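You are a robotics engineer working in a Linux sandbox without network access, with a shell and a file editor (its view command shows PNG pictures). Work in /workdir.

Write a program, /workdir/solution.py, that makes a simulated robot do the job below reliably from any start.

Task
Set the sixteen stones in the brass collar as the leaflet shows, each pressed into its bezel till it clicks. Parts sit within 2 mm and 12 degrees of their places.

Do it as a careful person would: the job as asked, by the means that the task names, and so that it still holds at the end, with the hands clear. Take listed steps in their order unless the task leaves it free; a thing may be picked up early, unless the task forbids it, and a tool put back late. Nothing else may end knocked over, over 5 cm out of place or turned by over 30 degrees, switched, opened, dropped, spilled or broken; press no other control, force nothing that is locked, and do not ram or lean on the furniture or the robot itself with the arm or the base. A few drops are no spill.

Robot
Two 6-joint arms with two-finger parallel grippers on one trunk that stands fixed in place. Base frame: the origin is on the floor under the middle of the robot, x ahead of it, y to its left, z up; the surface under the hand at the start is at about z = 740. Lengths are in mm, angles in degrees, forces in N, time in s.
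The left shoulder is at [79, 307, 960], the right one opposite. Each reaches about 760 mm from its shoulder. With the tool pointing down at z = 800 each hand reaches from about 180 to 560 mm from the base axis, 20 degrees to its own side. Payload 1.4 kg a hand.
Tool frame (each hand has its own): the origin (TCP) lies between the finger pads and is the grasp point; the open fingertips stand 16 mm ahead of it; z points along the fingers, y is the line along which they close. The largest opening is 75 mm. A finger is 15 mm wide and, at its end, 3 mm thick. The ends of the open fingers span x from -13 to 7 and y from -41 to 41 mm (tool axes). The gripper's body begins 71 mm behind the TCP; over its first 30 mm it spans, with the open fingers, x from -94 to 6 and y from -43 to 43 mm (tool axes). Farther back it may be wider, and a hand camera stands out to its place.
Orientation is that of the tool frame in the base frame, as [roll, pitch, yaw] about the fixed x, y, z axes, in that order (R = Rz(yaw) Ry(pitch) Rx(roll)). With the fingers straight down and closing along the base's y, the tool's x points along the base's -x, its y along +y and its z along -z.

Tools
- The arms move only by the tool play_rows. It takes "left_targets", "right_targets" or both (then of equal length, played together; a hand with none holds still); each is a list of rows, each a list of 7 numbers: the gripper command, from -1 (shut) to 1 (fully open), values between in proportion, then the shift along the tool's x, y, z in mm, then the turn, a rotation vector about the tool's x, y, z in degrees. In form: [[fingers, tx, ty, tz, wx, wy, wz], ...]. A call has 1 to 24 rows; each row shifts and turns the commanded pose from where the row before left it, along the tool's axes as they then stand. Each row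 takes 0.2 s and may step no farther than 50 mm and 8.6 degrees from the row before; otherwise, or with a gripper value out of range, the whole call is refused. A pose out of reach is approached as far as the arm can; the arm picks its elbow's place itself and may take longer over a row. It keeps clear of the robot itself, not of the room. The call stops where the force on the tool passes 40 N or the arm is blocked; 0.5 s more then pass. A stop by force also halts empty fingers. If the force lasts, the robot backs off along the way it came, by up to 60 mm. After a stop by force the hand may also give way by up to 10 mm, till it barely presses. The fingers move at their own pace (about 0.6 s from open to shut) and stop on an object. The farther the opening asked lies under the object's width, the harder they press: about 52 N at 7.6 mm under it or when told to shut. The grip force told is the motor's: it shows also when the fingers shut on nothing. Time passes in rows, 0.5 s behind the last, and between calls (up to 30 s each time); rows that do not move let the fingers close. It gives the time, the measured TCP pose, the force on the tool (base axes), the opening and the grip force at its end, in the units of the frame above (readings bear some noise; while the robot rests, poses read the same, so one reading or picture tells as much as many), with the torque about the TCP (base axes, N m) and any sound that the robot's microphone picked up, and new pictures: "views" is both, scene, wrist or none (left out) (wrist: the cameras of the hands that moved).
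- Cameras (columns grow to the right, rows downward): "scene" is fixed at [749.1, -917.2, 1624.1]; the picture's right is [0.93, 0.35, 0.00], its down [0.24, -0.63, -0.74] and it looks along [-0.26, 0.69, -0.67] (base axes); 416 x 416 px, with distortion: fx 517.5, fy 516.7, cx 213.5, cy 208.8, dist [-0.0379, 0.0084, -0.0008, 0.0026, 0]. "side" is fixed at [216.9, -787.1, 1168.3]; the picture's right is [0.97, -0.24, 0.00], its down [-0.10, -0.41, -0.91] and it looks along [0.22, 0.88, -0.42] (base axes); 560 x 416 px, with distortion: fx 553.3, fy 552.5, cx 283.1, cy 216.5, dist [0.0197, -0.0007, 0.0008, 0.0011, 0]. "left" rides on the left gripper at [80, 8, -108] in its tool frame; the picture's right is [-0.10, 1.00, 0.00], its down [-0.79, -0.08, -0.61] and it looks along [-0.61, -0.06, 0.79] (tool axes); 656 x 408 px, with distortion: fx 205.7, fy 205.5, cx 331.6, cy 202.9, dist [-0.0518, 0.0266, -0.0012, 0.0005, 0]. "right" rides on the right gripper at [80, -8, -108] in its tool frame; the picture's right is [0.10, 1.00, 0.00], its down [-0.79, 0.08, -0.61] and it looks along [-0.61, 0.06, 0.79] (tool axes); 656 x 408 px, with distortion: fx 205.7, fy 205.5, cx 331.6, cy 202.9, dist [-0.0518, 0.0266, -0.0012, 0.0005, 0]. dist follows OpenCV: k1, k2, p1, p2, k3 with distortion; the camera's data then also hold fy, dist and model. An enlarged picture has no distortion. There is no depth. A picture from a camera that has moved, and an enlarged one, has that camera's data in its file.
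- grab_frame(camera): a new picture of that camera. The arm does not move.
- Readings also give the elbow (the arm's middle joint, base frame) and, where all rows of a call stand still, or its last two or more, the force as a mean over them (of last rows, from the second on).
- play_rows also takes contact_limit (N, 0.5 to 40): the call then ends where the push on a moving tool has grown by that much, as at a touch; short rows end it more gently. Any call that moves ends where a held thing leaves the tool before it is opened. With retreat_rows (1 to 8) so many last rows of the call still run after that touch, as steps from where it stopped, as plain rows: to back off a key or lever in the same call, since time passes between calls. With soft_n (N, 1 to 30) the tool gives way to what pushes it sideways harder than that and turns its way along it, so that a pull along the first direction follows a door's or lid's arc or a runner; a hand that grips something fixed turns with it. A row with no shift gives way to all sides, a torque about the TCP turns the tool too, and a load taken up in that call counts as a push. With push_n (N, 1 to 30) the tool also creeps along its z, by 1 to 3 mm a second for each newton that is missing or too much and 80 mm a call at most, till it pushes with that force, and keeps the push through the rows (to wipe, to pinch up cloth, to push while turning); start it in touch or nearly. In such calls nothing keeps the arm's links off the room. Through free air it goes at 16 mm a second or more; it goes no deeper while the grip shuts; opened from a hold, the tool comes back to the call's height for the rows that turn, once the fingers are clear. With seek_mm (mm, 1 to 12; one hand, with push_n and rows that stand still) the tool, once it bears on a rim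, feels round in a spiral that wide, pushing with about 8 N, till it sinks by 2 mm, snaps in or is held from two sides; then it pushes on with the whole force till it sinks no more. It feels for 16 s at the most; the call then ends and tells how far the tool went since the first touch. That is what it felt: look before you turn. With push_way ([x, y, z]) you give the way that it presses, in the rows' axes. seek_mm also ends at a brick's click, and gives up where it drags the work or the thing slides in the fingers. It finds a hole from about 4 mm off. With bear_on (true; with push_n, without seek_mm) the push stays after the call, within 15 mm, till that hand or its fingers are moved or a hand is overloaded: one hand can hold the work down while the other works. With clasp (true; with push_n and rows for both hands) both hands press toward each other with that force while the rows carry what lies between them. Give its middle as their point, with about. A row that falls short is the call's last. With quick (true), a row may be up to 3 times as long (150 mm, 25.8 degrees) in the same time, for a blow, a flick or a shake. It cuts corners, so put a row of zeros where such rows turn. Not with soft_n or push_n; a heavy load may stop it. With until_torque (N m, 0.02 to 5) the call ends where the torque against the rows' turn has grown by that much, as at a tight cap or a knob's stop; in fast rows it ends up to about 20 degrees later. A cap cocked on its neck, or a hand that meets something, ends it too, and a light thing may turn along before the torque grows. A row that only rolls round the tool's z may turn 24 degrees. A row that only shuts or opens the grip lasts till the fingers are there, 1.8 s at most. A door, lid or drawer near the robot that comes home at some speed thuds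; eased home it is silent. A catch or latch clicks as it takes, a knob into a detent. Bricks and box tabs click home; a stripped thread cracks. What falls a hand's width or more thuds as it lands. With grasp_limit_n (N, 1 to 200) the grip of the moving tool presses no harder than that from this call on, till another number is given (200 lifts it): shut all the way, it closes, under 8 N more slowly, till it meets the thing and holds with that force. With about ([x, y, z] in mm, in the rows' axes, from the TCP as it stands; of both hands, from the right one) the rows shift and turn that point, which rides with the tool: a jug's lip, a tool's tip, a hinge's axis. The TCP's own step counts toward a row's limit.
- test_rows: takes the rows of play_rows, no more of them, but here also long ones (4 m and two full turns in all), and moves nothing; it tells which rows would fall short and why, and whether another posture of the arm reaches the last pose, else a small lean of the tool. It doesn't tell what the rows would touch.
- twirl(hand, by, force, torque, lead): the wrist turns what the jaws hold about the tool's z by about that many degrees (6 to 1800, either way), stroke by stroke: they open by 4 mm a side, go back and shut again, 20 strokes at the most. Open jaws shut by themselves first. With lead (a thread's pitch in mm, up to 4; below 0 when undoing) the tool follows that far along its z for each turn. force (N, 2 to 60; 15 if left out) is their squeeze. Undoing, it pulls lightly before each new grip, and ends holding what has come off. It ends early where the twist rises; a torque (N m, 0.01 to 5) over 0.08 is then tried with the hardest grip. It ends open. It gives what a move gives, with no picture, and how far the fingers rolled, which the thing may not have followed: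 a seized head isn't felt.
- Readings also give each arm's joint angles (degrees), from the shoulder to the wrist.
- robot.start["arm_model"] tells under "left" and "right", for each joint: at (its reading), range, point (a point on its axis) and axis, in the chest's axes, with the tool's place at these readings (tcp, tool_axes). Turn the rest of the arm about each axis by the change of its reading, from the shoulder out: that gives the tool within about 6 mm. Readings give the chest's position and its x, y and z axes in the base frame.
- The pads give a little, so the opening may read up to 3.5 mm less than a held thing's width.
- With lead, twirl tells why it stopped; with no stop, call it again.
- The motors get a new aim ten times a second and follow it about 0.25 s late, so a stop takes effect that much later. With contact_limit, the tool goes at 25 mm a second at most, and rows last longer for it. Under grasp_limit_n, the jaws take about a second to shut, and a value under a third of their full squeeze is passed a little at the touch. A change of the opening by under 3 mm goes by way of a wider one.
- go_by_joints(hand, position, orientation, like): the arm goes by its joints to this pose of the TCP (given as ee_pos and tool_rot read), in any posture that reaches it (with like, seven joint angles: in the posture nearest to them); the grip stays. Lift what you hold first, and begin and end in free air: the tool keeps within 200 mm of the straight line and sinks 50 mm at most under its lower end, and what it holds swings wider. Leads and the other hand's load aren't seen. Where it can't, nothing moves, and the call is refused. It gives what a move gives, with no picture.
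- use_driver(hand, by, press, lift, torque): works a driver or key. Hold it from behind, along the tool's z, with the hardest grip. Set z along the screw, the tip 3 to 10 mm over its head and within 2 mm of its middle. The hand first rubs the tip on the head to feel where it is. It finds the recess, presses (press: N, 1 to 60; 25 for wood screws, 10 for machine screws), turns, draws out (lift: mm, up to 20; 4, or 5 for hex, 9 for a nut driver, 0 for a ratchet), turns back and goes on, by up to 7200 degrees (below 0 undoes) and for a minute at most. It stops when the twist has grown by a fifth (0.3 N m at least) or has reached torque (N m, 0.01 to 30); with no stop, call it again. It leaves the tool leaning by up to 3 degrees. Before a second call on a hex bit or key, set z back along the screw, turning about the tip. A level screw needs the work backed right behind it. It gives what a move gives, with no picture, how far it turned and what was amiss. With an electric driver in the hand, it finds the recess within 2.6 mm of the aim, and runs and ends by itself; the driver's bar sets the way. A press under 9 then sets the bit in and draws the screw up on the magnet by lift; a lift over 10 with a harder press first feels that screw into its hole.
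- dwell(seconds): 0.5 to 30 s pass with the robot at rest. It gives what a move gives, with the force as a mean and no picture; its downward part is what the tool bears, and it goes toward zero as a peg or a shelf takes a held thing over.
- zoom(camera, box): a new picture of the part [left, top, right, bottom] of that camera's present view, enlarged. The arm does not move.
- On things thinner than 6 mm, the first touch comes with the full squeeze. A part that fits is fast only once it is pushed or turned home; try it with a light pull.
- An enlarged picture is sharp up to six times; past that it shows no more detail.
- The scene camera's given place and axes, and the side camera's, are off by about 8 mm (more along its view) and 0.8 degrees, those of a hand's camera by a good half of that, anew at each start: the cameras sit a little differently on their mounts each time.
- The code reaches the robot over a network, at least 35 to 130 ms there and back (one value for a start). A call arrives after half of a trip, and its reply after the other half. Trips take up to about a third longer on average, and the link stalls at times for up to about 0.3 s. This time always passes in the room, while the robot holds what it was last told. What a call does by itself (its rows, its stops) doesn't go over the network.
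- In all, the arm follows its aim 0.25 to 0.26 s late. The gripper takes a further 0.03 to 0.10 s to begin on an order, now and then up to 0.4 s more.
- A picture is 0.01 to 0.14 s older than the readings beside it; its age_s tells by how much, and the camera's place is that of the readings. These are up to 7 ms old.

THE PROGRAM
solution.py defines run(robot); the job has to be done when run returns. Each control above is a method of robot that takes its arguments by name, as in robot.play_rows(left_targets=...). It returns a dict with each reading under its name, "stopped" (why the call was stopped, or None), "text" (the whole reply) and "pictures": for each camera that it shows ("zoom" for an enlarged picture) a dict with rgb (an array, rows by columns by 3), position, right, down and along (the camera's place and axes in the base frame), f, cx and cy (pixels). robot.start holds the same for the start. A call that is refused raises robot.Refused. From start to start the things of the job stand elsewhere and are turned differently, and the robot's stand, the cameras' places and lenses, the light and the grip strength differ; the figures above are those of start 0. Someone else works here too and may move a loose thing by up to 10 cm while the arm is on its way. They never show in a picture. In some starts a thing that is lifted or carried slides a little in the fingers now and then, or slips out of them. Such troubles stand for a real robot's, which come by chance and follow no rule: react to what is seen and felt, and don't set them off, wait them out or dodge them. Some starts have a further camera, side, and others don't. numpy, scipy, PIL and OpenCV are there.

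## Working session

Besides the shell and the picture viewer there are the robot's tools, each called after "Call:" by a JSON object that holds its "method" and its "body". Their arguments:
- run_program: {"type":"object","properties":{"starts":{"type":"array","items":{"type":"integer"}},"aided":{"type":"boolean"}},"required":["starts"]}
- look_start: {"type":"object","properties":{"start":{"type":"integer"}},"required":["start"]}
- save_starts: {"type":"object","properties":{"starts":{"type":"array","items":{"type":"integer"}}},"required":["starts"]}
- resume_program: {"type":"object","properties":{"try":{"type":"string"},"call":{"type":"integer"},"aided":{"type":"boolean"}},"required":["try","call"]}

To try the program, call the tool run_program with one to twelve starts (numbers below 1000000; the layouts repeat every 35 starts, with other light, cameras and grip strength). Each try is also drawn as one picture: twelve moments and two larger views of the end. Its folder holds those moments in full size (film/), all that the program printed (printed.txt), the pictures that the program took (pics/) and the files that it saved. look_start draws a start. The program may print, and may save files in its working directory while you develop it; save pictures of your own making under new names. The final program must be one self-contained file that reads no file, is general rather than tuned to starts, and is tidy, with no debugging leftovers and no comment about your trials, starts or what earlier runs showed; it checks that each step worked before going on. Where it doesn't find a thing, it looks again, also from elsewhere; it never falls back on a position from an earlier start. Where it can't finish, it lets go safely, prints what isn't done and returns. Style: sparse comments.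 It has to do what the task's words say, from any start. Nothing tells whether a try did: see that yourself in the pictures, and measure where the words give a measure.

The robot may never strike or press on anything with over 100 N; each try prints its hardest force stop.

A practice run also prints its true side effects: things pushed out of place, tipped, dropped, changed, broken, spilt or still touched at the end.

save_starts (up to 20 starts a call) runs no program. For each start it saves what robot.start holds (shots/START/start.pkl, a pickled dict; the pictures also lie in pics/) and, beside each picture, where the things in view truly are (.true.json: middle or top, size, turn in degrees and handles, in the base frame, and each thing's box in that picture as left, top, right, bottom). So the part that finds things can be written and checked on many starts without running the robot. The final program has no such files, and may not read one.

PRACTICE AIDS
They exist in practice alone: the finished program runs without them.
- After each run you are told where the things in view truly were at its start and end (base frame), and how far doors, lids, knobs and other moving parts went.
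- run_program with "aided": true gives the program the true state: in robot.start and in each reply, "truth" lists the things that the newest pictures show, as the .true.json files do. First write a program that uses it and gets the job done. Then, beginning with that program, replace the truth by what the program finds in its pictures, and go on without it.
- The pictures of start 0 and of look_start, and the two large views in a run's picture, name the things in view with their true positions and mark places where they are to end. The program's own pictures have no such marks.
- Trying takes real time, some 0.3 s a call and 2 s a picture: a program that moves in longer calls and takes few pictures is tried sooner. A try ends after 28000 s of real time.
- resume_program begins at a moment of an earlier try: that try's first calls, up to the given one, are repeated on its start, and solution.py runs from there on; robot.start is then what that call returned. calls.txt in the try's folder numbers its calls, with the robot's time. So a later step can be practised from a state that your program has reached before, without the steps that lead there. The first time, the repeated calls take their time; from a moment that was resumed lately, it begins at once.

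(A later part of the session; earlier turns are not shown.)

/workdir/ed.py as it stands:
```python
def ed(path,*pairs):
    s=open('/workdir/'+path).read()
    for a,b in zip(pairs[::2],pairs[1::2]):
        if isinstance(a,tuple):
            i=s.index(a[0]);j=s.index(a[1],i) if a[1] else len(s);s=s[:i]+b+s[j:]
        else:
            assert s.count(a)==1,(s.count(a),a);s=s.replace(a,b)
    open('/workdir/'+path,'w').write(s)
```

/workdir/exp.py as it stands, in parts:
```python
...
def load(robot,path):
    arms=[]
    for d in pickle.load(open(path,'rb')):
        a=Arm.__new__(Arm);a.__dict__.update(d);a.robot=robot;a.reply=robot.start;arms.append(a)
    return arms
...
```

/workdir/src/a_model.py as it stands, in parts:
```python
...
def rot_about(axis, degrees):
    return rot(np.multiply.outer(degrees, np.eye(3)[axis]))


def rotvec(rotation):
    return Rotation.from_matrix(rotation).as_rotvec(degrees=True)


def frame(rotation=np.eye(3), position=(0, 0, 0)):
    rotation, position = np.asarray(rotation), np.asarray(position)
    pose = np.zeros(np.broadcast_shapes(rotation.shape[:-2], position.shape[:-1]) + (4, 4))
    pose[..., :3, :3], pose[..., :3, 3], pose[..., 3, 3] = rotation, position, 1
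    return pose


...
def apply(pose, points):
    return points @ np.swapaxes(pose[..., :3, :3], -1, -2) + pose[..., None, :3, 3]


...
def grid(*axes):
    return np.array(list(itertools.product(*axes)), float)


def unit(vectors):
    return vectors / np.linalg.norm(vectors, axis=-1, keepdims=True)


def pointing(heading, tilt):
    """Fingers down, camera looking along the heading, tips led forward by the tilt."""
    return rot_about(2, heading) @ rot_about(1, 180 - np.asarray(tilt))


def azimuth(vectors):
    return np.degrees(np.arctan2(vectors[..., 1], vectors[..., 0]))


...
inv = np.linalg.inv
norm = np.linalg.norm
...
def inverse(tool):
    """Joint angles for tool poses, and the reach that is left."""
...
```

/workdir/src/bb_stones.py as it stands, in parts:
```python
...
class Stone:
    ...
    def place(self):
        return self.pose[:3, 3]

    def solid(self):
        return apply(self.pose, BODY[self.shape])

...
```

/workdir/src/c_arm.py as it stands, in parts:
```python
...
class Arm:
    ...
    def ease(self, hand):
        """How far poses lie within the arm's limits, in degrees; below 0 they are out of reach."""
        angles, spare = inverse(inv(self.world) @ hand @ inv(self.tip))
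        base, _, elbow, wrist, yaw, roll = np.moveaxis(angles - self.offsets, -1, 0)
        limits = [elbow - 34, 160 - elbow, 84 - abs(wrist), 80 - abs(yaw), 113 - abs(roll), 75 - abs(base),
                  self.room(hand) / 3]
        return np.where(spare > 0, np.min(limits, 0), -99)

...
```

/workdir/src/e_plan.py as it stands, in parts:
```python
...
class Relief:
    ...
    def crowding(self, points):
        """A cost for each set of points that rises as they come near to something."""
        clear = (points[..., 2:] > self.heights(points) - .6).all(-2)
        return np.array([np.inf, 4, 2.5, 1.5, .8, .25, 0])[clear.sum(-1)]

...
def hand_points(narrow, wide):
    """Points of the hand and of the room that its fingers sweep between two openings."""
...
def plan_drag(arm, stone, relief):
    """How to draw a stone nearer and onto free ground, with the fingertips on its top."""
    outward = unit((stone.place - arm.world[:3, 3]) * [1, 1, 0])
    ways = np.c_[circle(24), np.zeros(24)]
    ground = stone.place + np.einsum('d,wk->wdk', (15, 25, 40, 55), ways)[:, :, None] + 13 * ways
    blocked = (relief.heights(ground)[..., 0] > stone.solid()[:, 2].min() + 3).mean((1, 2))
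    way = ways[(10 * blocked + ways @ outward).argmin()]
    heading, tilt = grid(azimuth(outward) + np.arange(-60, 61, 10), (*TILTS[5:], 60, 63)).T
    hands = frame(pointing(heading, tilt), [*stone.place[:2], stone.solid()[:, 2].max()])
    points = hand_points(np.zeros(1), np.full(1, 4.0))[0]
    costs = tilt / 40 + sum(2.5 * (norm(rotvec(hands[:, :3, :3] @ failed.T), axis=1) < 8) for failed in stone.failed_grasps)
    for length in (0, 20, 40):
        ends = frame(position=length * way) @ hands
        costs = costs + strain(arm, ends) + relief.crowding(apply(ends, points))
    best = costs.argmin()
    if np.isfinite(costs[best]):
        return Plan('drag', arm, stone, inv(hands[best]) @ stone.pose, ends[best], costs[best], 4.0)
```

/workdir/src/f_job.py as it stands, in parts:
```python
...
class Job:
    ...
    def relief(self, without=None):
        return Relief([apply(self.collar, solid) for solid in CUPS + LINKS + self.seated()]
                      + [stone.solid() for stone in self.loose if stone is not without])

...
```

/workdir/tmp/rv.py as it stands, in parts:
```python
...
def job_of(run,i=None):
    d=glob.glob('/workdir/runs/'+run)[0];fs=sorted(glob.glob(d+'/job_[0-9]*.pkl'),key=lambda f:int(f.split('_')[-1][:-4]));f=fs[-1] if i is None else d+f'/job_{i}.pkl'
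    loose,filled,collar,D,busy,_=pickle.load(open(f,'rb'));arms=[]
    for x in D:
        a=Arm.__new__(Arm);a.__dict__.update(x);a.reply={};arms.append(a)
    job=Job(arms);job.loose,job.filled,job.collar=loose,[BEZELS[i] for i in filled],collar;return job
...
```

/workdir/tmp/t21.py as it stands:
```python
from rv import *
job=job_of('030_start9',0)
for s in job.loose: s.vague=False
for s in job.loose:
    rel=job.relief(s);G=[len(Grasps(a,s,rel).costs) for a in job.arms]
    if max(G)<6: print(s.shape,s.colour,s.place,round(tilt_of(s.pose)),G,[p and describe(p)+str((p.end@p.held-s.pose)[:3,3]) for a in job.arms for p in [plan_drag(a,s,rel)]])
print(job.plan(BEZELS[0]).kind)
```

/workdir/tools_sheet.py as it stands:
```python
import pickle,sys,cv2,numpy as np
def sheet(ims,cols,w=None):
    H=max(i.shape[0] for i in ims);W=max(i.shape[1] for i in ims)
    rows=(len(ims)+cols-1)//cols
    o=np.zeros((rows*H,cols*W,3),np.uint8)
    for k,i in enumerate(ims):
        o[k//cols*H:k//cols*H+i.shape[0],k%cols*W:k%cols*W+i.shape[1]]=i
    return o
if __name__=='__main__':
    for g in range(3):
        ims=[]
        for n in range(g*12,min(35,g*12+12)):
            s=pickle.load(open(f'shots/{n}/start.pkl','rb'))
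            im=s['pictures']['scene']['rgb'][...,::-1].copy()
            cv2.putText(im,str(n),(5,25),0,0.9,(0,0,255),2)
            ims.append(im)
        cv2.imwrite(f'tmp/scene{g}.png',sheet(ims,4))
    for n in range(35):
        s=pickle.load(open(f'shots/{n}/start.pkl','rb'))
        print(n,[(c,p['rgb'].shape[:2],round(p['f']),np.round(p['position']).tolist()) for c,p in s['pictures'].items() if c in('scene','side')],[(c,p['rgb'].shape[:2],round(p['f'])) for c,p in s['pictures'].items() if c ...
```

Call:
{"method": "run_program", "body": {"starts": [12,14,16,18,23,25]}}

```text
start 12: the program ran to its end; ended at 1642 s after 1053 calls; force stops 0; side effects: none; picture: runs/034_start12/film.png
truly, at the start (base frame, mm): small round red stone middle [315.0, 224.0, 746.0], turned 136.0 degrees; square blue stone middle [383.0, -35.0, 746.0], turned 170.0 degrees; small round white stone middle [323.0, 158.0, 746.0], turned -51.0 degrees; large round red stone middle [635.0, -114.0, 758.0], turned -15.0 degrees; small round white stone middle [618.0, 265.0, 758.0], turned -24.0 degrees; square blue stone middle [495.0, -179.0, 758.0], turned -108.0 degrees; small round red stone middle [409.0, 127.0, 746.0], turned 28.0 degrees; small round teal stone middle [467.0, 198.0, 758.0], turned 107.0 degrees; oval orange stone middle [471.0, 344.0, 758.0], turned 117.0 degrees; large round teal stone middle [558.0, -224.0, 758.0], turned 28.0 degrees; oval blue stone middle [453.0, -297.0, 746.0], turned 177.0 degrees; teardrop teal stone middle [585.0, 333.0, 758.0], turned -132.0 degrees; oval blue stone middle [310.0, -107.0, 746.0], turned 152.0 degrees; large round teal stone middle [333.0, 22.0, 746.0], turned -83.0 degrees; oval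 orange stone middle [371.0, 88.0, 746.0], turned 104.0 degrees; small round teal stone middle [424.0, 80.0, 758.0], turned 127.0 degrees
truly, at the end (base frame, mm): small round red stone middle [569.0, 130.0, 760.0], turned 125.0 degrees; square blue stone middle [538.0, 116.0, 760.0], turned 178.0 degrees; small round white stone middle [516.0, 89.0, 760.0], turned -46.0 degrees; large round red stone middle [508.0, 55.0, 760.0], turned -16.0 degrees; small round white stone middle [516.0, 21.0, 760.0], turned 0.0 degrees; square blue stone middle [538.0, -6.0, 760.0], turned -90.0 degrees; small round red stone middle [569.0, -20.0, 760.0], turned 67.0 degrees; small round teal stone middle [551.0, 161.0, 760.0], turned 69.0 degrees; oval orange stone middle [520.0, -35.0, 760.0], turned 89.0 degrees; large round teal stone middle [495.0, -10.0, 760.0], turned 54.0 degrees; oval blue stone middle [480.0, 21.0, 760.0], turned -90.0 degrees; teardrop teal stone middle [470.0, 55.0, 760.0], turned -90.0 degrees; oval blue stone middle [480.0, 89.0, 760.0], turned -91.0 degrees; large round teal stone middle [495.0, 120.0, 760.0], turned -80.0 degrees; oval orange stone middle [520.0, 145.0, 760.0], turned 88.0 degrees; small round teal stone middle [551.0, -51.0, 760.0], turned 121.0 degrees
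All sixteen stones have clicked into their bezels.

start 14: the program ran to its end; ended at 1702 s after 1082 calls; force stops 0; side effects: none; picture: runs/034_start14/film.png
truly, at the start (base frame, mm): small round red stone middle [427.0, 39.0, 758.0], turned 153.0 degrees; square blue stone middle [584.0, -309.0, 746.0], turned 45.0 degrees; small round white stone middle [472.0, 363.0, 746.0], turned 124.0 degrees; large round red stone middle [575.0, -113.0, 758.0], turned -151.0 degrees; small round white stone middle [400.0, -15.0, 746.0], turned -139.0 degrees; square blue stone middle [422.0, -172.0, 758.0], turned 115.0 degrees; small round red stone middle [564.0, 309.0, 758.0], turned -33.0 degrees; small round teal stone middle [644.0, 387.0, 746.0], turned 42.0 degrees; oval orange stone middle [602.0, 337.0, 758.0], turned -55.0 degrees; large round teal stone middle [624.0, -130.0, 758.0], turned 107.0 degrees; oval blue stone middle [372.0, -190.0, 746.0], turned 17.0 degrees; teardrop teal stone middle [452.0, 281.0, 758.0], turned 112.0 degrees; oval blue stone middle [426.0, -249.0, 746.0], turned 81.0 degrees; large round teal stone middle [401.0, 153.0, 746.0], turned 88.0 degrees; oval orange stone middle [581.0, -231.0, 758.0], turned 103.0 degrees; small round teal stone middle [519.0, -268.0, 746.0], turned 109.0 degrees
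truly, at the end (base frame, mm): small round red stone middle [569.0, -20.0, 760.0], turned 160.0 degrees; square blue stone middle [538.0, -6.0, 760.0], turned 90.0 degrees; small round white stone middle [516.0, 21.0, 760.0], turned 61.0 degrees; large round red stone middle [508.0, 55.0, 760.0], turned -165.0 degrees; small round white stone middle [516.0, 89.0, 760.0], turned -131.0 degrees; square blue stone middle [538.0, 116.0, 760.0], turned 86.0 degrees; small round red stone middle [569.0, 130.0, 760.0], turned -77.0 degrees; small round teal stone middle [551.0, 161.0, 760.0], turned 15.0 degrees; oval orange stone middle [520.0, -35.0, 760.0], turned -90.0 degrees; large round teal stone middle [495.0, -10.0, 760.0], turned 135.0 degrees; oval blue stone middle [480.0, 89.0, 760.0], turned 91.0 degrees; teardrop teal stone middle [470.0, 55.0, 760.0], turned -91.0 degrees; oval blue stone middle [480.0, 21.0, 760.0], turned 90.0 degrees; large round teal stone middle [495.0, 120.0, 760.0], turned 54.0 degrees; oval orange stone middle [520.0, 145.0, 760.0], turned 86.0 degrees; small round teal stone middle [551.0, -50.0, 760.0], turned 149.0 degrees
Trying again with the oval blue stone: the fingers do not get round it.
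Trying again with the small teal stone: the fingers do not get round it.
All sixteen stones have clicked into their bezels.

start 16: the program ran to its end; ended at 1668 s after 1040 calls; force stops 0; side effects: none; picture: runs/034_start16/film.png
truly, at the start (base frame, mm): small round red stone middle [479.0, 78.0, 758.0], turned -54.0 degrees; square blue stone middle [636.0, -303.0, 758.0], turned 9.0 degrees; small round white stone middle [660.0, 283.0, 746.0], turned -91.0 degrees; large round red stone middle [434.0, -62.0, 746.0], turned -98.0 degrees; small round white stone middle [577.0, 160.0, 758.0], turned 135.0 degrees; square blue stone middle [456.0, -349.0, 746.0], turned 45.0 degrees; small round red stone middle [471.0, 221.0, 758.0], turned -15.0 degrees; small round teal stone middle [416.0, 106.0, 746.0], turned 109.0 degrees; oval orange stone middle [511.0, 261.0, 746.0], turned -88.0 degrees; large round teal stone middle [495.0, -301.0, 758.0], turned 12.0 degrees; oval blue stone middle [431.0, -122.0, 746.0], turned -106.0 degrees; teardrop teal stone middle [569.0, 231.0, 758.0], turned -148.0 degrees; oval blue stone middle [482.0, -235.0, 758.0], turned 21.0 degrees; large round teal stone middle [436.0, 283.0, 746.0], turned -149.0 degrees; oval orange stone middle [635.0, -354.0, 746.0], turned -151.0 degrees; small round teal stone middle [480.0, 39.0, 758.0], turned 123.0 degrees
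truly, at the end (base frame, mm): small round red stone middle [619.0, 30.0, 760.0], turned -72.0 degrees; square blue stone middle [588.0, -106.0, 760.0], turned 90.0 degrees; small round white stone middle [566.0, -79.0, 760.0], turned -159.0 degrees; large round red stone middle [558.0, -45.0, 760.0], turned -129.0 degrees; small round white stone middle [566.0, -11.0, 760.0], turned 136.0 degrees; square blue stone middle [588.0, 16.0, 760.0], turned -180.0 degrees; small round red stone middle [619.0, -120.0, 760.0], turned -56.0 degrees; small round teal stone middle [601.0, 61.0, 760.0], turned 86.0 degrees; oval orange stone middle [570.0, 45.0, 760.0], turned -90.0 degrees; large round teal stone middle [545.0, -110.0, 760.0], turned 46.0 degrees; oval blue stone middle [530.0, -11.0, 760.0], turned -90.0 degrees; teardrop teal stone middle [520.0, -45.0, 760.0], turned -91.0 degrees; oval blue stone middle [530.0, -79.0, 760.0], turned -90.0 degrees; large round teal stone middle [545.0, 20.0, 760.0], turned -179.0 degrees; oval orange stone middle [570.0, -135.0, 760.0], turned -90.0 degrees; small round teal stone middle [601.0, -151.0, 760.0], turned 64.0 degrees
Trying again with the teardrop teal stone: the fingers do not get round it.
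All sixteen stones have clicked into their bezels.

start 18: the program ran to its end; ended at 1417 s after 883 calls; force stops 0; side effects: none; picture: runs/034_start18/film.png
truly, at the start (base frame, mm): small round red stone middle [370.0, 262.0, 746.0], turned 162.0 degrees; square blue stone middle [471.0, -90.0, 758.0], turned 25.0 degrees; small round white stone middle [640.0, 193.0, 758.0], turned -104.0 degrees; large round red stone middle [549.0, -182.0, 758.0], turned 1.0 degrees; small round white stone middle [406.0, 211.0, 746.0], turned 38.0 degrees; square blue stone middle [360.0, 172.0, 746.0], turned -76.0 degrees; small round red stone middle [408.0, 305.0, 746.0], turned -177.0 degrees; small round teal stone middle [494.0, 246.0, 758.0], turned -112.0 degrees; oval orange stone middle [637.0, 314.0, 758.0], turned 49.0 degrees; large round teal stone middle [377.0, -242.0, 746.0], turned -71.0 degrees; oval blue stone middle [636.0, -193.0, 758.0], turned 100.0 degrees; teardrop teal stone middle [571.0, 301.0, 758.0], turned -23.0 degrees; oval blue stone middle [404.0, -136.0, 746.0], turned -164.0 degrees; large round teal stone middle [511.0, 207.0, 758.0], turned -109.0 degrees; oval orange stone middle [348.0, 38.0, 746.0], turned 83.0 degrees; small round teal stone middle [593.0, -281.0, 746.0], turned -118.0 degrees
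truly, at the end (base frame, mm): small round red stone middle [569.0, 130.0, 760.0], turned 118.0 degrees; square blue stone middle [538.0, -6.0, 760.0], turned 91.0 degrees; small round white stone middle [516.0, 21.0, 760.0], turned -167.0 degrees; large round red stone middle [508.0, 55.0, 760.0], turned -18.0 degrees; small round white stone middle [516.0, 89.0, 760.0], turned 27.0 degrees; square blue stone middle [538.0, 116.0, 760.0], turned -90.0 degrees; small round red stone middle [569.0, -20.0, 760.0], turned 61.0 degrees; small round teal stone middle [551.0, 161.0, 760.0], turned -146.0 degrees; oval orange stone middle [520.0, -35.0, 760.0], turned 88.0 degrees; large round teal stone middle [495.0, -10.0, 760.0], turned -40.0 degrees; oval blue stone middle [480.0, 89.0, 760.0], turned 90.0 degrees; teardrop teal stone middle [470.0, 55.0, 760.0], turned -91.0 degrees; oval blue stone middle [480.0, 21.0, 760.0], turned 89.0 degrees; large round teal stone middle [495.0, 120.0, 760.0], turned 128.0 degrees; oval orange stone middle [520.0, 145.0, 760.0], turned 90.0 degrees; small round teal stone middle [551.0, -51.0, 760.0], turned -78.0 degrees
Trying again with the oval blue stone: the fingers do not get round it.
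Trying again with the large teal stone: it lies otherwise.
All sixteen stones have clicked into their bezels.

start 23: the program ran to its end; ended at 1441 s after 935 calls; force stops 0; side effects: none; picture: runs/034_start23/film.png
truly, at the start (base frame, mm): small round red stone middle [636.0, 268.0, 758.0], turned 110.0 degrees; square blue stone middle [372.0, -63.0, 746.0], turned -168.0 degrees; small round white stone middle [428.0, 363.0, 746.0], turned -34.0 degrees; large round red stone middle [347.0, -4.0, 746.0], turned -180.0 degrees; small round white stone middle [350.0, 245.0, 746.0], turned -31.0 degrees; square blue stone middle [643.0, -112.0, 758.0], turned -106.0 degrees; small round red stone middle [526.0, 200.0, 758.0], turned -152.0 degrees; small round teal stone middle [571.0, 323.0, 758.0], turned 30.0 degrees; oval orange stone middle [593.0, 257.0, 758.0], turned -28.0 degrees; large round teal stone middle [585.0, -196.0, 758.0], turned -126.0 degrees; oval blue stone middle [407.0, -181.0, 746.0], turned -109.0 degrees; teardrop teal stone middle [353.0, 93.0, 746.0], turned -28.0 degrees; oval blue stone middle [491.0, -251.0, 746.0], turned 82.0 degrees; large round teal stone middle [475.0, 235.0, 758.0], turned 129.0 degrees; oval orange stone middle [427.0, -95.0, 758.0], turned -2.0 degrees; small round teal stone middle [421.0, -232.0, 758.0], turned -62.0 degrees
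truly, at the end (base frame, mm): small round red stone middle [569.0, -20.0, 760.0], turned 111.0 degrees; square blue stone middle [538.0, 116.0, 760.0], turned -179.0 degrees; small round white stone middle [516.0, 21.0, 760.0], turned -72.0 degrees; large round red stone middle [508.0, 55.0, 760.0], turned -137.0 degrees; small round white stone middle [516.0, 89.0, 760.0], turned -36.0 degrees; square blue stone middle [538.0, -6.0, 760.0], turned -92.0 degrees; small round red stone middle [569.0, 130.0, 760.0], turned 163.0 degrees; small round teal stone middle [551.0, 161.0, 760.0], turned -24.0 degrees; oval orange stone middle [520.0, 145.0, 760.0], turned -90.0 degrees; large round teal stone middle [495.0, -10.0, 760.0], turned -111.0 degrees; oval blue stone middle [480.0, 89.0, 760.0], turned -92.0 degrees; teardrop teal stone middle [470.0, 55.0, 760.0], turned -90.0 degrees; oval blue stone middle [480.0, 21.0, 760.0], turned 91.0 degrees; large round teal stone middle [495.0, 120.0, 760.0], turned 101.0 degrees; oval orange stone middle [520.0, -35.0, 760.0], turned -90.0 degrees; small round teal stone middle [551.0, -51.0, 760.0], turned -26.0 degrees
All sixteen stones have clicked into their bezels.

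start 25: the program ran to its end; ended at 1498 s after 915 calls; force stops 0; side effects: none; picture: runs/034_start25/film.png
truly, at the start (base frame, mm): small round red stone middle [410.0, 332.0, 746.0], turned 36.0 degrees; square blue stone middle [415.0, 40.0, 746.0], turned 158.0 degrees; small round white stone middle [357.0, 167.0, 746.0], turned 104.0 degrees; large round red stone middle [452.0, 129.0, 746.0], turned 90.0 degrees; small round white stone middle [659.0, 147.0, 758.0], turned -54.0 degrees; square blue stone middle [511.0, -203.0, 758.0], turned 170.0 degrees; small round red stone middle [414.0, 100.0, 746.0], turned -57.0 degrees; small round teal stone middle [491.0, 152.0, 758.0], turned -98.0 degrees; oval orange stone middle [448.0, -118.0, 746.0], turned 63.0 degrees; large round teal stone middle [407.0, -103.0, 746.0], turned 72.0 degrees; oval blue stone middle [657.0, -161.0, 758.0], turned -177.0 degrees; teardrop teal stone middle [349.0, 308.0, 746.0], turned -59.0 degrees; oval blue stone middle [596.0, -345.0, 746.0], turned 132.0 degrees; large round teal stone middle [681.0, 189.0, 758.0], turned 116.0 degrees; oval orange stone middle [466.0, -335.0, 746.0], turned 156.0 degrees; small round teal stone middle [452.0, 91.0, 746.0], turned 61.0 degrees
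truly, at the end (base frame, mm): small round red stone middle [619.0, -70.0, 760.0], turned -10.0 degrees; square blue stone middle [588.0, 66.0, 760.0], turned 180.0 degrees; small round white stone middle [566.0, 39.0, 760.0], turned 119.0 degrees; large round red stone middle [558.0, 5.0, 760.0], turned 94.0 degrees; small round white stone middle [566.0, -29.0, 760.0], turned -50.0 degrees; square blue stone middle [588.0, -55.0, 760.0], turned -178.0 degrees; small round red stone middle [619.0, 81.0, 760.0], turned -68.0 degrees; small round teal stone middle [601.0, 111.0, 760.0], turned -111.0 degrees; oval orange stone middle [570.0, 95.0, 760.0], turned 87.0 degrees; large round teal stone middle [545.0, 70.0, 760.0], turned 81.0 degrees; oval blue stone middle [530.0, -29.0, 760.0], turned -90.0 degrees; teardrop teal stone middle [520.0, 5.0, 760.0], turned -90.0 degrees; oval blue stone middle [530.0, 39.0, 760.0], turned 90.0 degrees; large round teal stone middle [545.0, -60.0, 760.0], turned 79.0 degrees; oval orange stone middle [570.0, -85.0, 760.0], turned 88.0 degrees; small round teal stone middle [601.0, -100.0, 760.0], turned 71.0 degrees
Trying again with the oval blue stone: the fingers do not get round it.
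Trying again with the small teal stone: the fingers do not get round it.
All sixteen stones have clicked into their bezels.
```

```bash
cd /workdir && cp solution.py data/solution_v1.py && ls runs/034_start12 runs/034_start12/film
```

```text
runs/034_start12:
calls.txt
film
film.png
pics
printed.txt
solution.py

runs/034_start12/film:
00_0s.png
01_58s.png
02_97s.png
03_165s.png
04_273s.png
05_383s.png
06_597s.png
07_774s.png
08_964s.png
09_1191s.png
10_1394s.png
11_1642s.png
```

View /workdir/runs/034_start12/film.png

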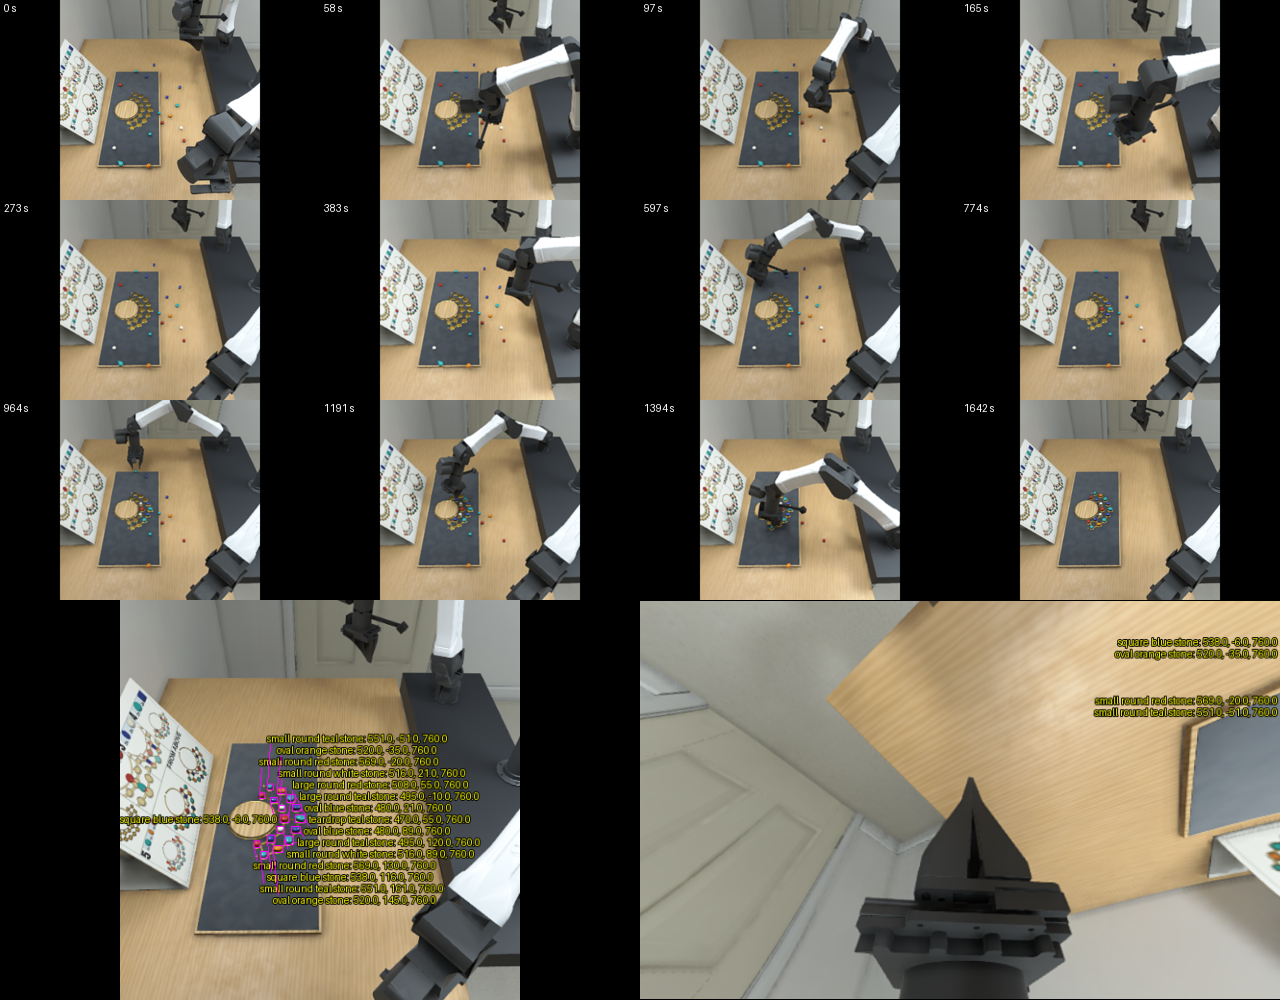

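```bash
cd /workdir && cat > tmp/t23.py <<'E'
import json,glob,cv2,numpy as np
out=[]
for s in (12,14,16,18,23,25):
    best=None
    for f in sorted(glob.glob(f'runs/034_start{s}/pics/*zoom.png'))[:1]+glob.glob(f'runs/034_start{s}/pics/001_zoom.png'):
        best=f
    im=cv2.imread(best);out.append(cv2.resize(im,(656,408)))
cv2.imwrite('tmp/a.png',np.vstack([np.hstack(out[i:i+2]) for i in (0,2,4)]))
E
python tmp/t23.py; ls runs/034_start12/pics | head -8
```

```text
000_left.json
000_left.png
000_right.json
000_right.png
000_scene.json
000_scene.png
000_side.json
000_side.png
```

View /workdir/tmp/a.png

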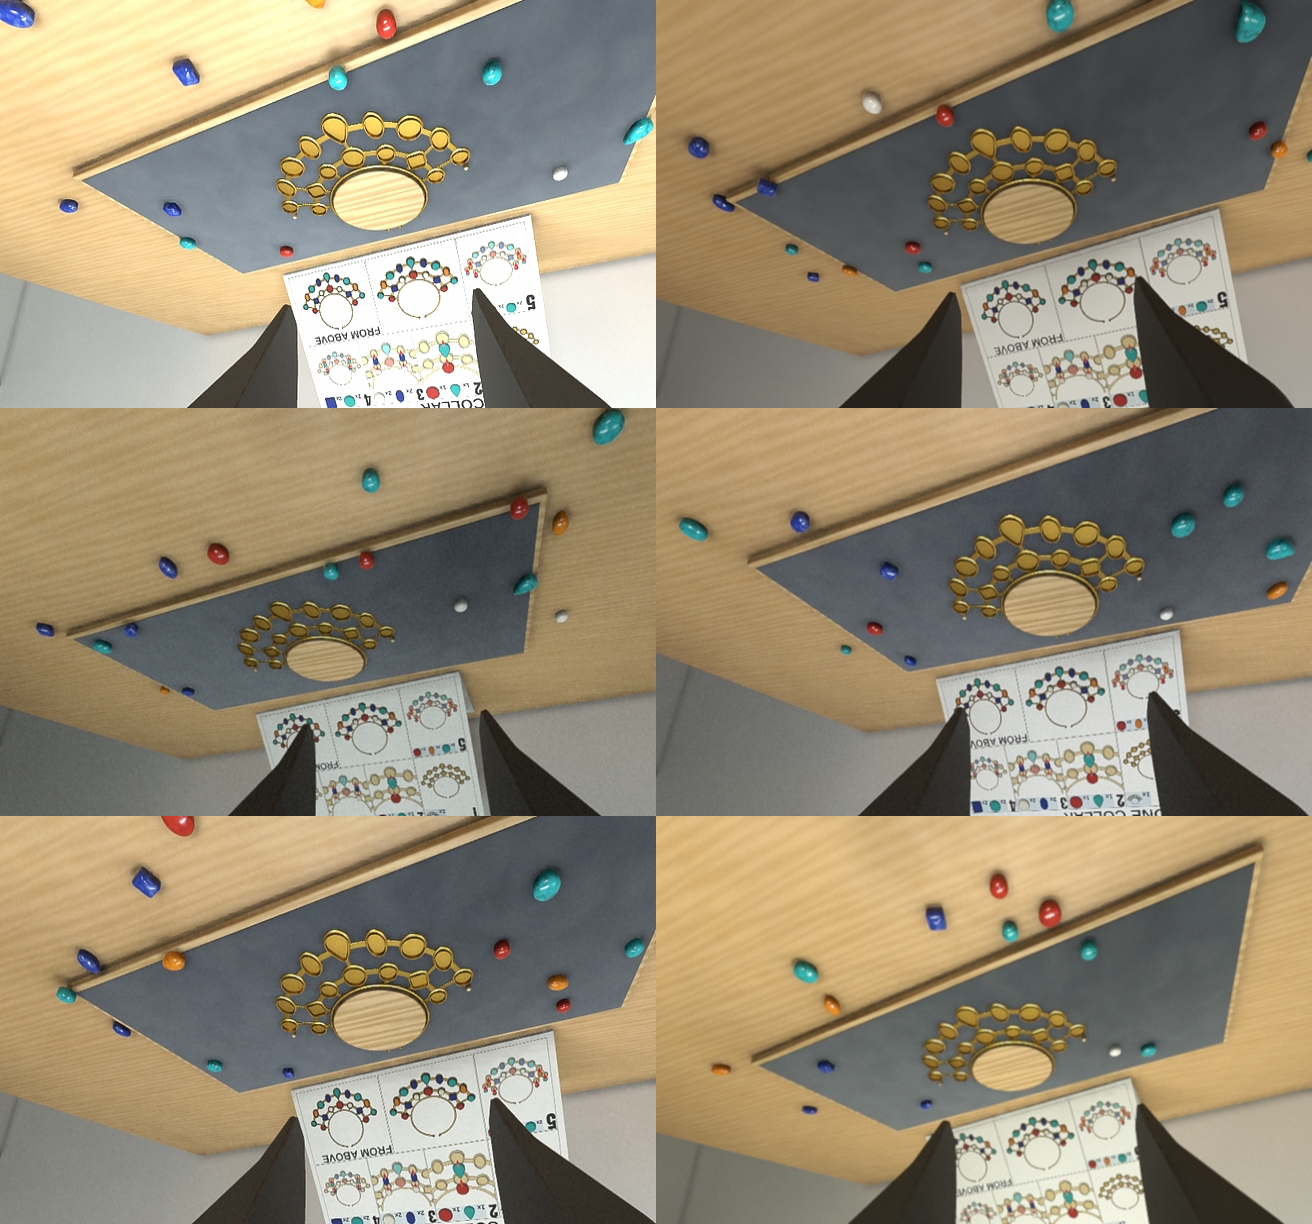

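```bash
cd /workdir && cat > tmp/t24.py <<'E'
from rv import *
job=job_of('030_start9',0)
for s in job.loose: s.vague=False
s=[s for s in job.loose if s.shape=='large' and s.place[0]>60][0]
arm=job.arms[0];print(arm.world[:3,3],arm.offsets,s.place,norm((s.place-arm.world[:3,3])[:2]))
rel=job.relief(s)
out=unit((s.place-arm.world[:3,3])*[1,1,0])
pts=hand_points(np.zeros(1),np.full(1,4.))[0]
for roll in (0,30,60,75,90):
  for tilt in (45,50,55,60,65,70,75):
    best=None
    for h in range(-20,21,5):
        H=frame(pointing(azimuth(out)+h,tilt)@rot_about(2,roll),[*s.place[:2],12])
        a,sp=inverse(inv(arm.world)@H@inv(arm.tip))
        if best is None or sp>best[0]: best=(sp,h,a-arm.offsets,apply(H,pts)[-54-36:,2].min(),rel.crowding(apply(H,pts)),arm.ease(H))
    print(roll,tilt,*[np.round(b,1) for b in best])
import pickle
print(pickle.load(open('/workdir/shots/9/start.pkl','rb'))['arm_model']['left'])
E
cd tmp; python t24.py
```

```text
[-622.6  342.2  209.9] [ 0.2 -0.   0.6  0.9  1.5  1.2] [ 73.7 151.5   6. ] 721.8802385808968
0 45 -42.5 0 [-15.2  88.2  13.2  32.1  -1.5  -1.2] 36.2 inf -99.0
0 50 -24.1 0 [-15.2  89.6  13.2  25.7  -1.5  -1.2] 23.8 0.8 -99.0
0 55 -7.2 0 [-15.2  91.2  13.2  19.1  -1.5  -1.2] 10.3 0.8 -99.0
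0 60 7.8 0 [-15.2  83.3  33.1   2.1  -1.5  -1.2] -4.1 inf -0.9
0 65 20.6 0 [-15.2  79.3  45.7 -11.5  -1.5  -1.2] -18.4 inf 11.7
0 70 31.0 0 [-15.2  78.   53.1 -22.6  -1.5  -1.2] -32.5 inf 19.1
0 75 38.8 0 [-15.2  78.2  57.9 -32.6  -1.5  -1.2] -46.3 inf 23.9
30 45 -35.0 -10 [-16.   88.7  13.2  32.   -8.   35.3] 33.9 0.0 -99.0
30 50 -17.3 -10 [-15.8  90.1  13.2  25.6  -8.7  34.9] 23.5 0.0 -99.0
30 55 -1.2 -10 [-15.6  91.8  13.2  18.9  -9.3  34.3] 11.0 0.0 -99.0
30 60 13.0 -10 [-15.4  81.1  39.   -1.2 -10.   33.7] -2.9 inf 5.0
30 65 25.0 -10 [-15.2  78.4  49.  -13.6 -10.5  33. ] -17.2 inf 15.0
30 70 34.5 -10 [-15.   77.8  55.3 -24.2 -11.   32.3] -31.2 inf 21.3
30 75 41.2 -10 [-14.9  78.4  59.3 -33.9 -11.4  31.5] -44.9 inf 25.3
60 45 -17.4 -20 [-15.6  89.9  13.2  32.1 -15.2  72.9] 25.4 0.0 -99.0
60 50 -1.5 -15 [-16.3  91.6  13.2  24.5 -12.1  67.8] 23.2 0.0 -99.0
60 55 12.7 -15 [-16.   81.1  38.7   4.6 -13.   67. ] 20.9 0.0 4.7
60 60 24.8 -15 [-15.7  78.2  48.9  -7.8 -13.9  66.1] 17.4 0.0 14.9
60 65 34.5 -15 [-15.5  77.4  55.3 -18.5 -14.7  65.1] 5.9 0.0 21.3
60 70 41.6 -15 [-15.3  77.9  59.5 -28.3 -15.4  64. ] -5.9 inf 25.5
60 75 45.8 -15 [-15.1  79.4  61.8 -37.3 -16.   62.7] -18.9 inf 27.8
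75 45 -7.6 -20 [-15.8  90.9  13.2  31.2 -15.1  87.8] 21.6 0.0 -99.0
75 50 7.1 -20 [-15.4  83.3  32.3  14.7 -16.5  86.8] 19.0 0.0 -1.7
75 55 20.0 -15 [-16.3  79.1  45.2   0.  -12.8  81.8] 16.4 0.0 11.2
75 60 30.8 -15 [-16.1  77.6  53.  -11.3 -13.6  80.9] 13.8 0.0 19.0
75 65 39.1 -15 [-15.9  77.5  58.1 -21.4 -14.4  79.9] 9.9 0.0 24.1
75 70 44.6 -15 [-15.7  78.6  61.2 -30.7 -15.1  78.8] 2.2 0.0 27.2
75 75 47.2 -15 [-15.6  80.6  62.6 -39.2 -15.6  77.6] -5.5 inf 28.6
90 45 1.5 -20 [-15.6  87.7  21.8  25.7 -15.2 102.9] 18.4 0.0 -12.2
90 50 15.1 -20 [-15.3  80.3  40.9   9.1 -16.6 101.9] 15.6 0.0 6.9
90 55 26.7 -15 [-16.3  78.   50.2  -3.9 -12.8  96.8] 12.8 0.0 16.2
90 60 36.0 -15 [-16.1  77.4  56.3 -14.4 -13.6  95.9] 9.9 0.0 17.1
90 65 42.7 -15 [-15.9  78.1  60.1 -24.  -14.4  94.9] 5.0 0.0 18.1
90 70 46.5 -15 [-15.8  79.7  62.2 -32.8 -15.   93.8] -2.9 inf 19.2
90 75 47.4 -15 [-15.6  82.2  62.7 -40.9 -15.5  92.6] -10.8 inf 20.4
{'at': [42.91, 14.81, 0.0, 91.26, 73.73, 90.27, 42.89], 'range': [[-148.0, 173.0], [-88.0, 118.0], [0.0, 0.0], [2.0, 175.0], [-88.0, 88.0], [2.0, 178.0], [-118.0, 118.0]], 'point': [[60.0, 300.0, -40.9], [74.6, 286.4, 0.0], [74.6, 286.4, 0.0], [124.0, 240.4, 255.2], [308.6, 68.8, 245.1], [337.8, 41.8, 171.3], [309.0, 68.7, 135.8]], 'axis': [[0.0, 0.0, -1.0], [0.6809, 0.7324, 0.0], [0.0, 0.0, 0.0], [0.6809, 0.7324, 0.0], [0.6809, 0.7324, 0.0], [0.7324, -0.6809, 0.0036], [-0.0059, -0.001, 1.0]], 'slides': [False, False, False, False, False, False, False], 'tcp': [265.8, 68.8, 4.6], 'tool_axes': [[-1.0, 0.0004, -0.0059], [0.0004, 1.0, 0.001], [0.0059, 0.001, -1.0]]}
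```

```bash
cd /workdir && python - <<'E'
from ed import ed
ed('src/e_plan.py',("    heading, tilt = grid(azimuth(outward) + np.arange(-60, 61, 10)","    for length in (0, 20, 40):"),
'''    heading, tilt, roll = grid(azimuth(outward) + np.arange(-60, 61, 10), range(10, 66, 5), (-70, 0, 70)).T
    rotations = pointing(heading, tilt) @ rot_about(2, roll)
    hands = frame(rotations, [*(stone.place - 4 * way)[:2], stone.solid()[:, 2].max()])
    points = hand_points(np.zeros(1), np.ones(1))[0]
    costs = tilt / 40 + abs(roll) / 50
    for failed in stone.failed_grasps:
        costs += 2.5 * (norm(rotvec(rotations @ failed.T), axis=1) < 8)
''',"costs[best], 4.0)","costs[best], 1.0)")
E
sed -n '/^def plan_drag/,$p' src/e_plan.py; cd tmp; python t21.py
```

```text
def plan_drag(arm, stone, relief):
    """How to draw a stone nearer and onto free ground, with the fingertips on its top."""
    outward = unit((stone.place - arm.world[:3, 3]) * [1, 1, 0])
    ways = np.c_[circle(24), np.zeros(24)]
    ground = stone.place + np.einsum('d,wk->wdk', (15, 25, 40, 55), ways)[:, :, None] + 13 * ways
    blocked = (relief.heights(ground)[..., 0] > stone.solid()[:, 2].min() + 3).mean((1, 2))
    way = ways[(10 * blocked + ways @ outward).argmin()]
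    heading, tilt, roll = grid(azimuth(outward) + np.arange(-60, 61, 10), range(10, 66, 5), (-70, 0, 70)).T
    rotations = pointing(heading, tilt) @ rot_about(2, roll)
    hands = frame(rotations, [*(stone.place - 4 * way)[:2], stone.solid()[:, 2].max()])
    points = hand_points(np.zeros(1), np.ones(1))[0]
    costs = tilt / 40 + abs(roll) / 50
    for failed in stone.failed_grasps:
        costs += 2.5 * (norm(rotvec(rotations @ failed.T), axis=1) < 8)
    for length in (0, 20, 40):
        ends = frame(position=length * way) @ hands
        costs = costs + strain(arm, ends) + relief.crowding(apply(ends, points))
    best = costs.argmin()
    if np.isfinite(costs[best]):
        return Plan('drag', arm, stone, inv(hands[best]) @ stone.pose, ends[best], costs[best], 1.0)
oval blue [  63.4 -151.1    6. ] 0 [0, 3] [None, '[  63. -151.    6.] (-64, 14)->(-64, 14) held [ 1.3 -7.   1.6] gap 1 cost 2.5 tilt 0->0[-38.6 -10.4  -0. ]']
teardrop teal [ 12.2 302.3  -2.9] 35 [0, 0] ['[ 12. 302.  -3.] (-4, 40)->(-4, 40) held [8.5 0.8 4. ] gap 1 cost 1.0 tilt 35->35[-38.6  10.4   0. ]', None]
large teal [ 73.7 151.5   6. ] 0 [0, 0] ['[ 74. 151.   6.] (49, 17)->(49, 17) held [ 1.8  7.  -0.4] gap 1 cost 2.9 tilt 0->0[-38.6  10.4  -0. ]', None]
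drag
```

```bash
cd /workdir && python - <<'E'
from ed import ed
ed('src/e_plan.py',"costs[best], 1.0)","costs[best], gap=0)","points = hand_points(np.zeros(1), np.ones(1))[0]","points = hand_points(np.zeros(1), np.zeros(1))[0]")
E
./mk.sh fresh; cat st.py
```

```text
import sys,glob,re,collections
for d in sorted(glob.glob('runs/'+sys.argv[1]+'*'),key=lambda d:int(d.split('start')[1])):
    try: L=open(d+'/log.txt').read().split('\n')
    except Exception: print(d,'no log');continue
    c=lambda s:sum(s in l for l in L)
    M=collections.defaultdict(list)
    for l in L:
        if 'MISHAP' in l: w=l.split('MISHAP ')[1].split();M[w[-2]].append(w[-1][1:])
    end=[l for l in L if l.strip()][-1]
    print(d[5:],'snap',c('heard: snap'),'plans',c('PLAN'),'relay',c(' relay '),'over',c('  over'),'search',c('search '),'nothing',c('nothing'),'WRONG',c('WRONG'),'stop',c('  stop'),'other',sum('heard' in l and 'snap' not in l for l in L),'|',end[:70],*[k+':'+','.join(v[:7])+('+%d'%(len(v)-7))*(len(v)>7) for k,v in M.items()])
```

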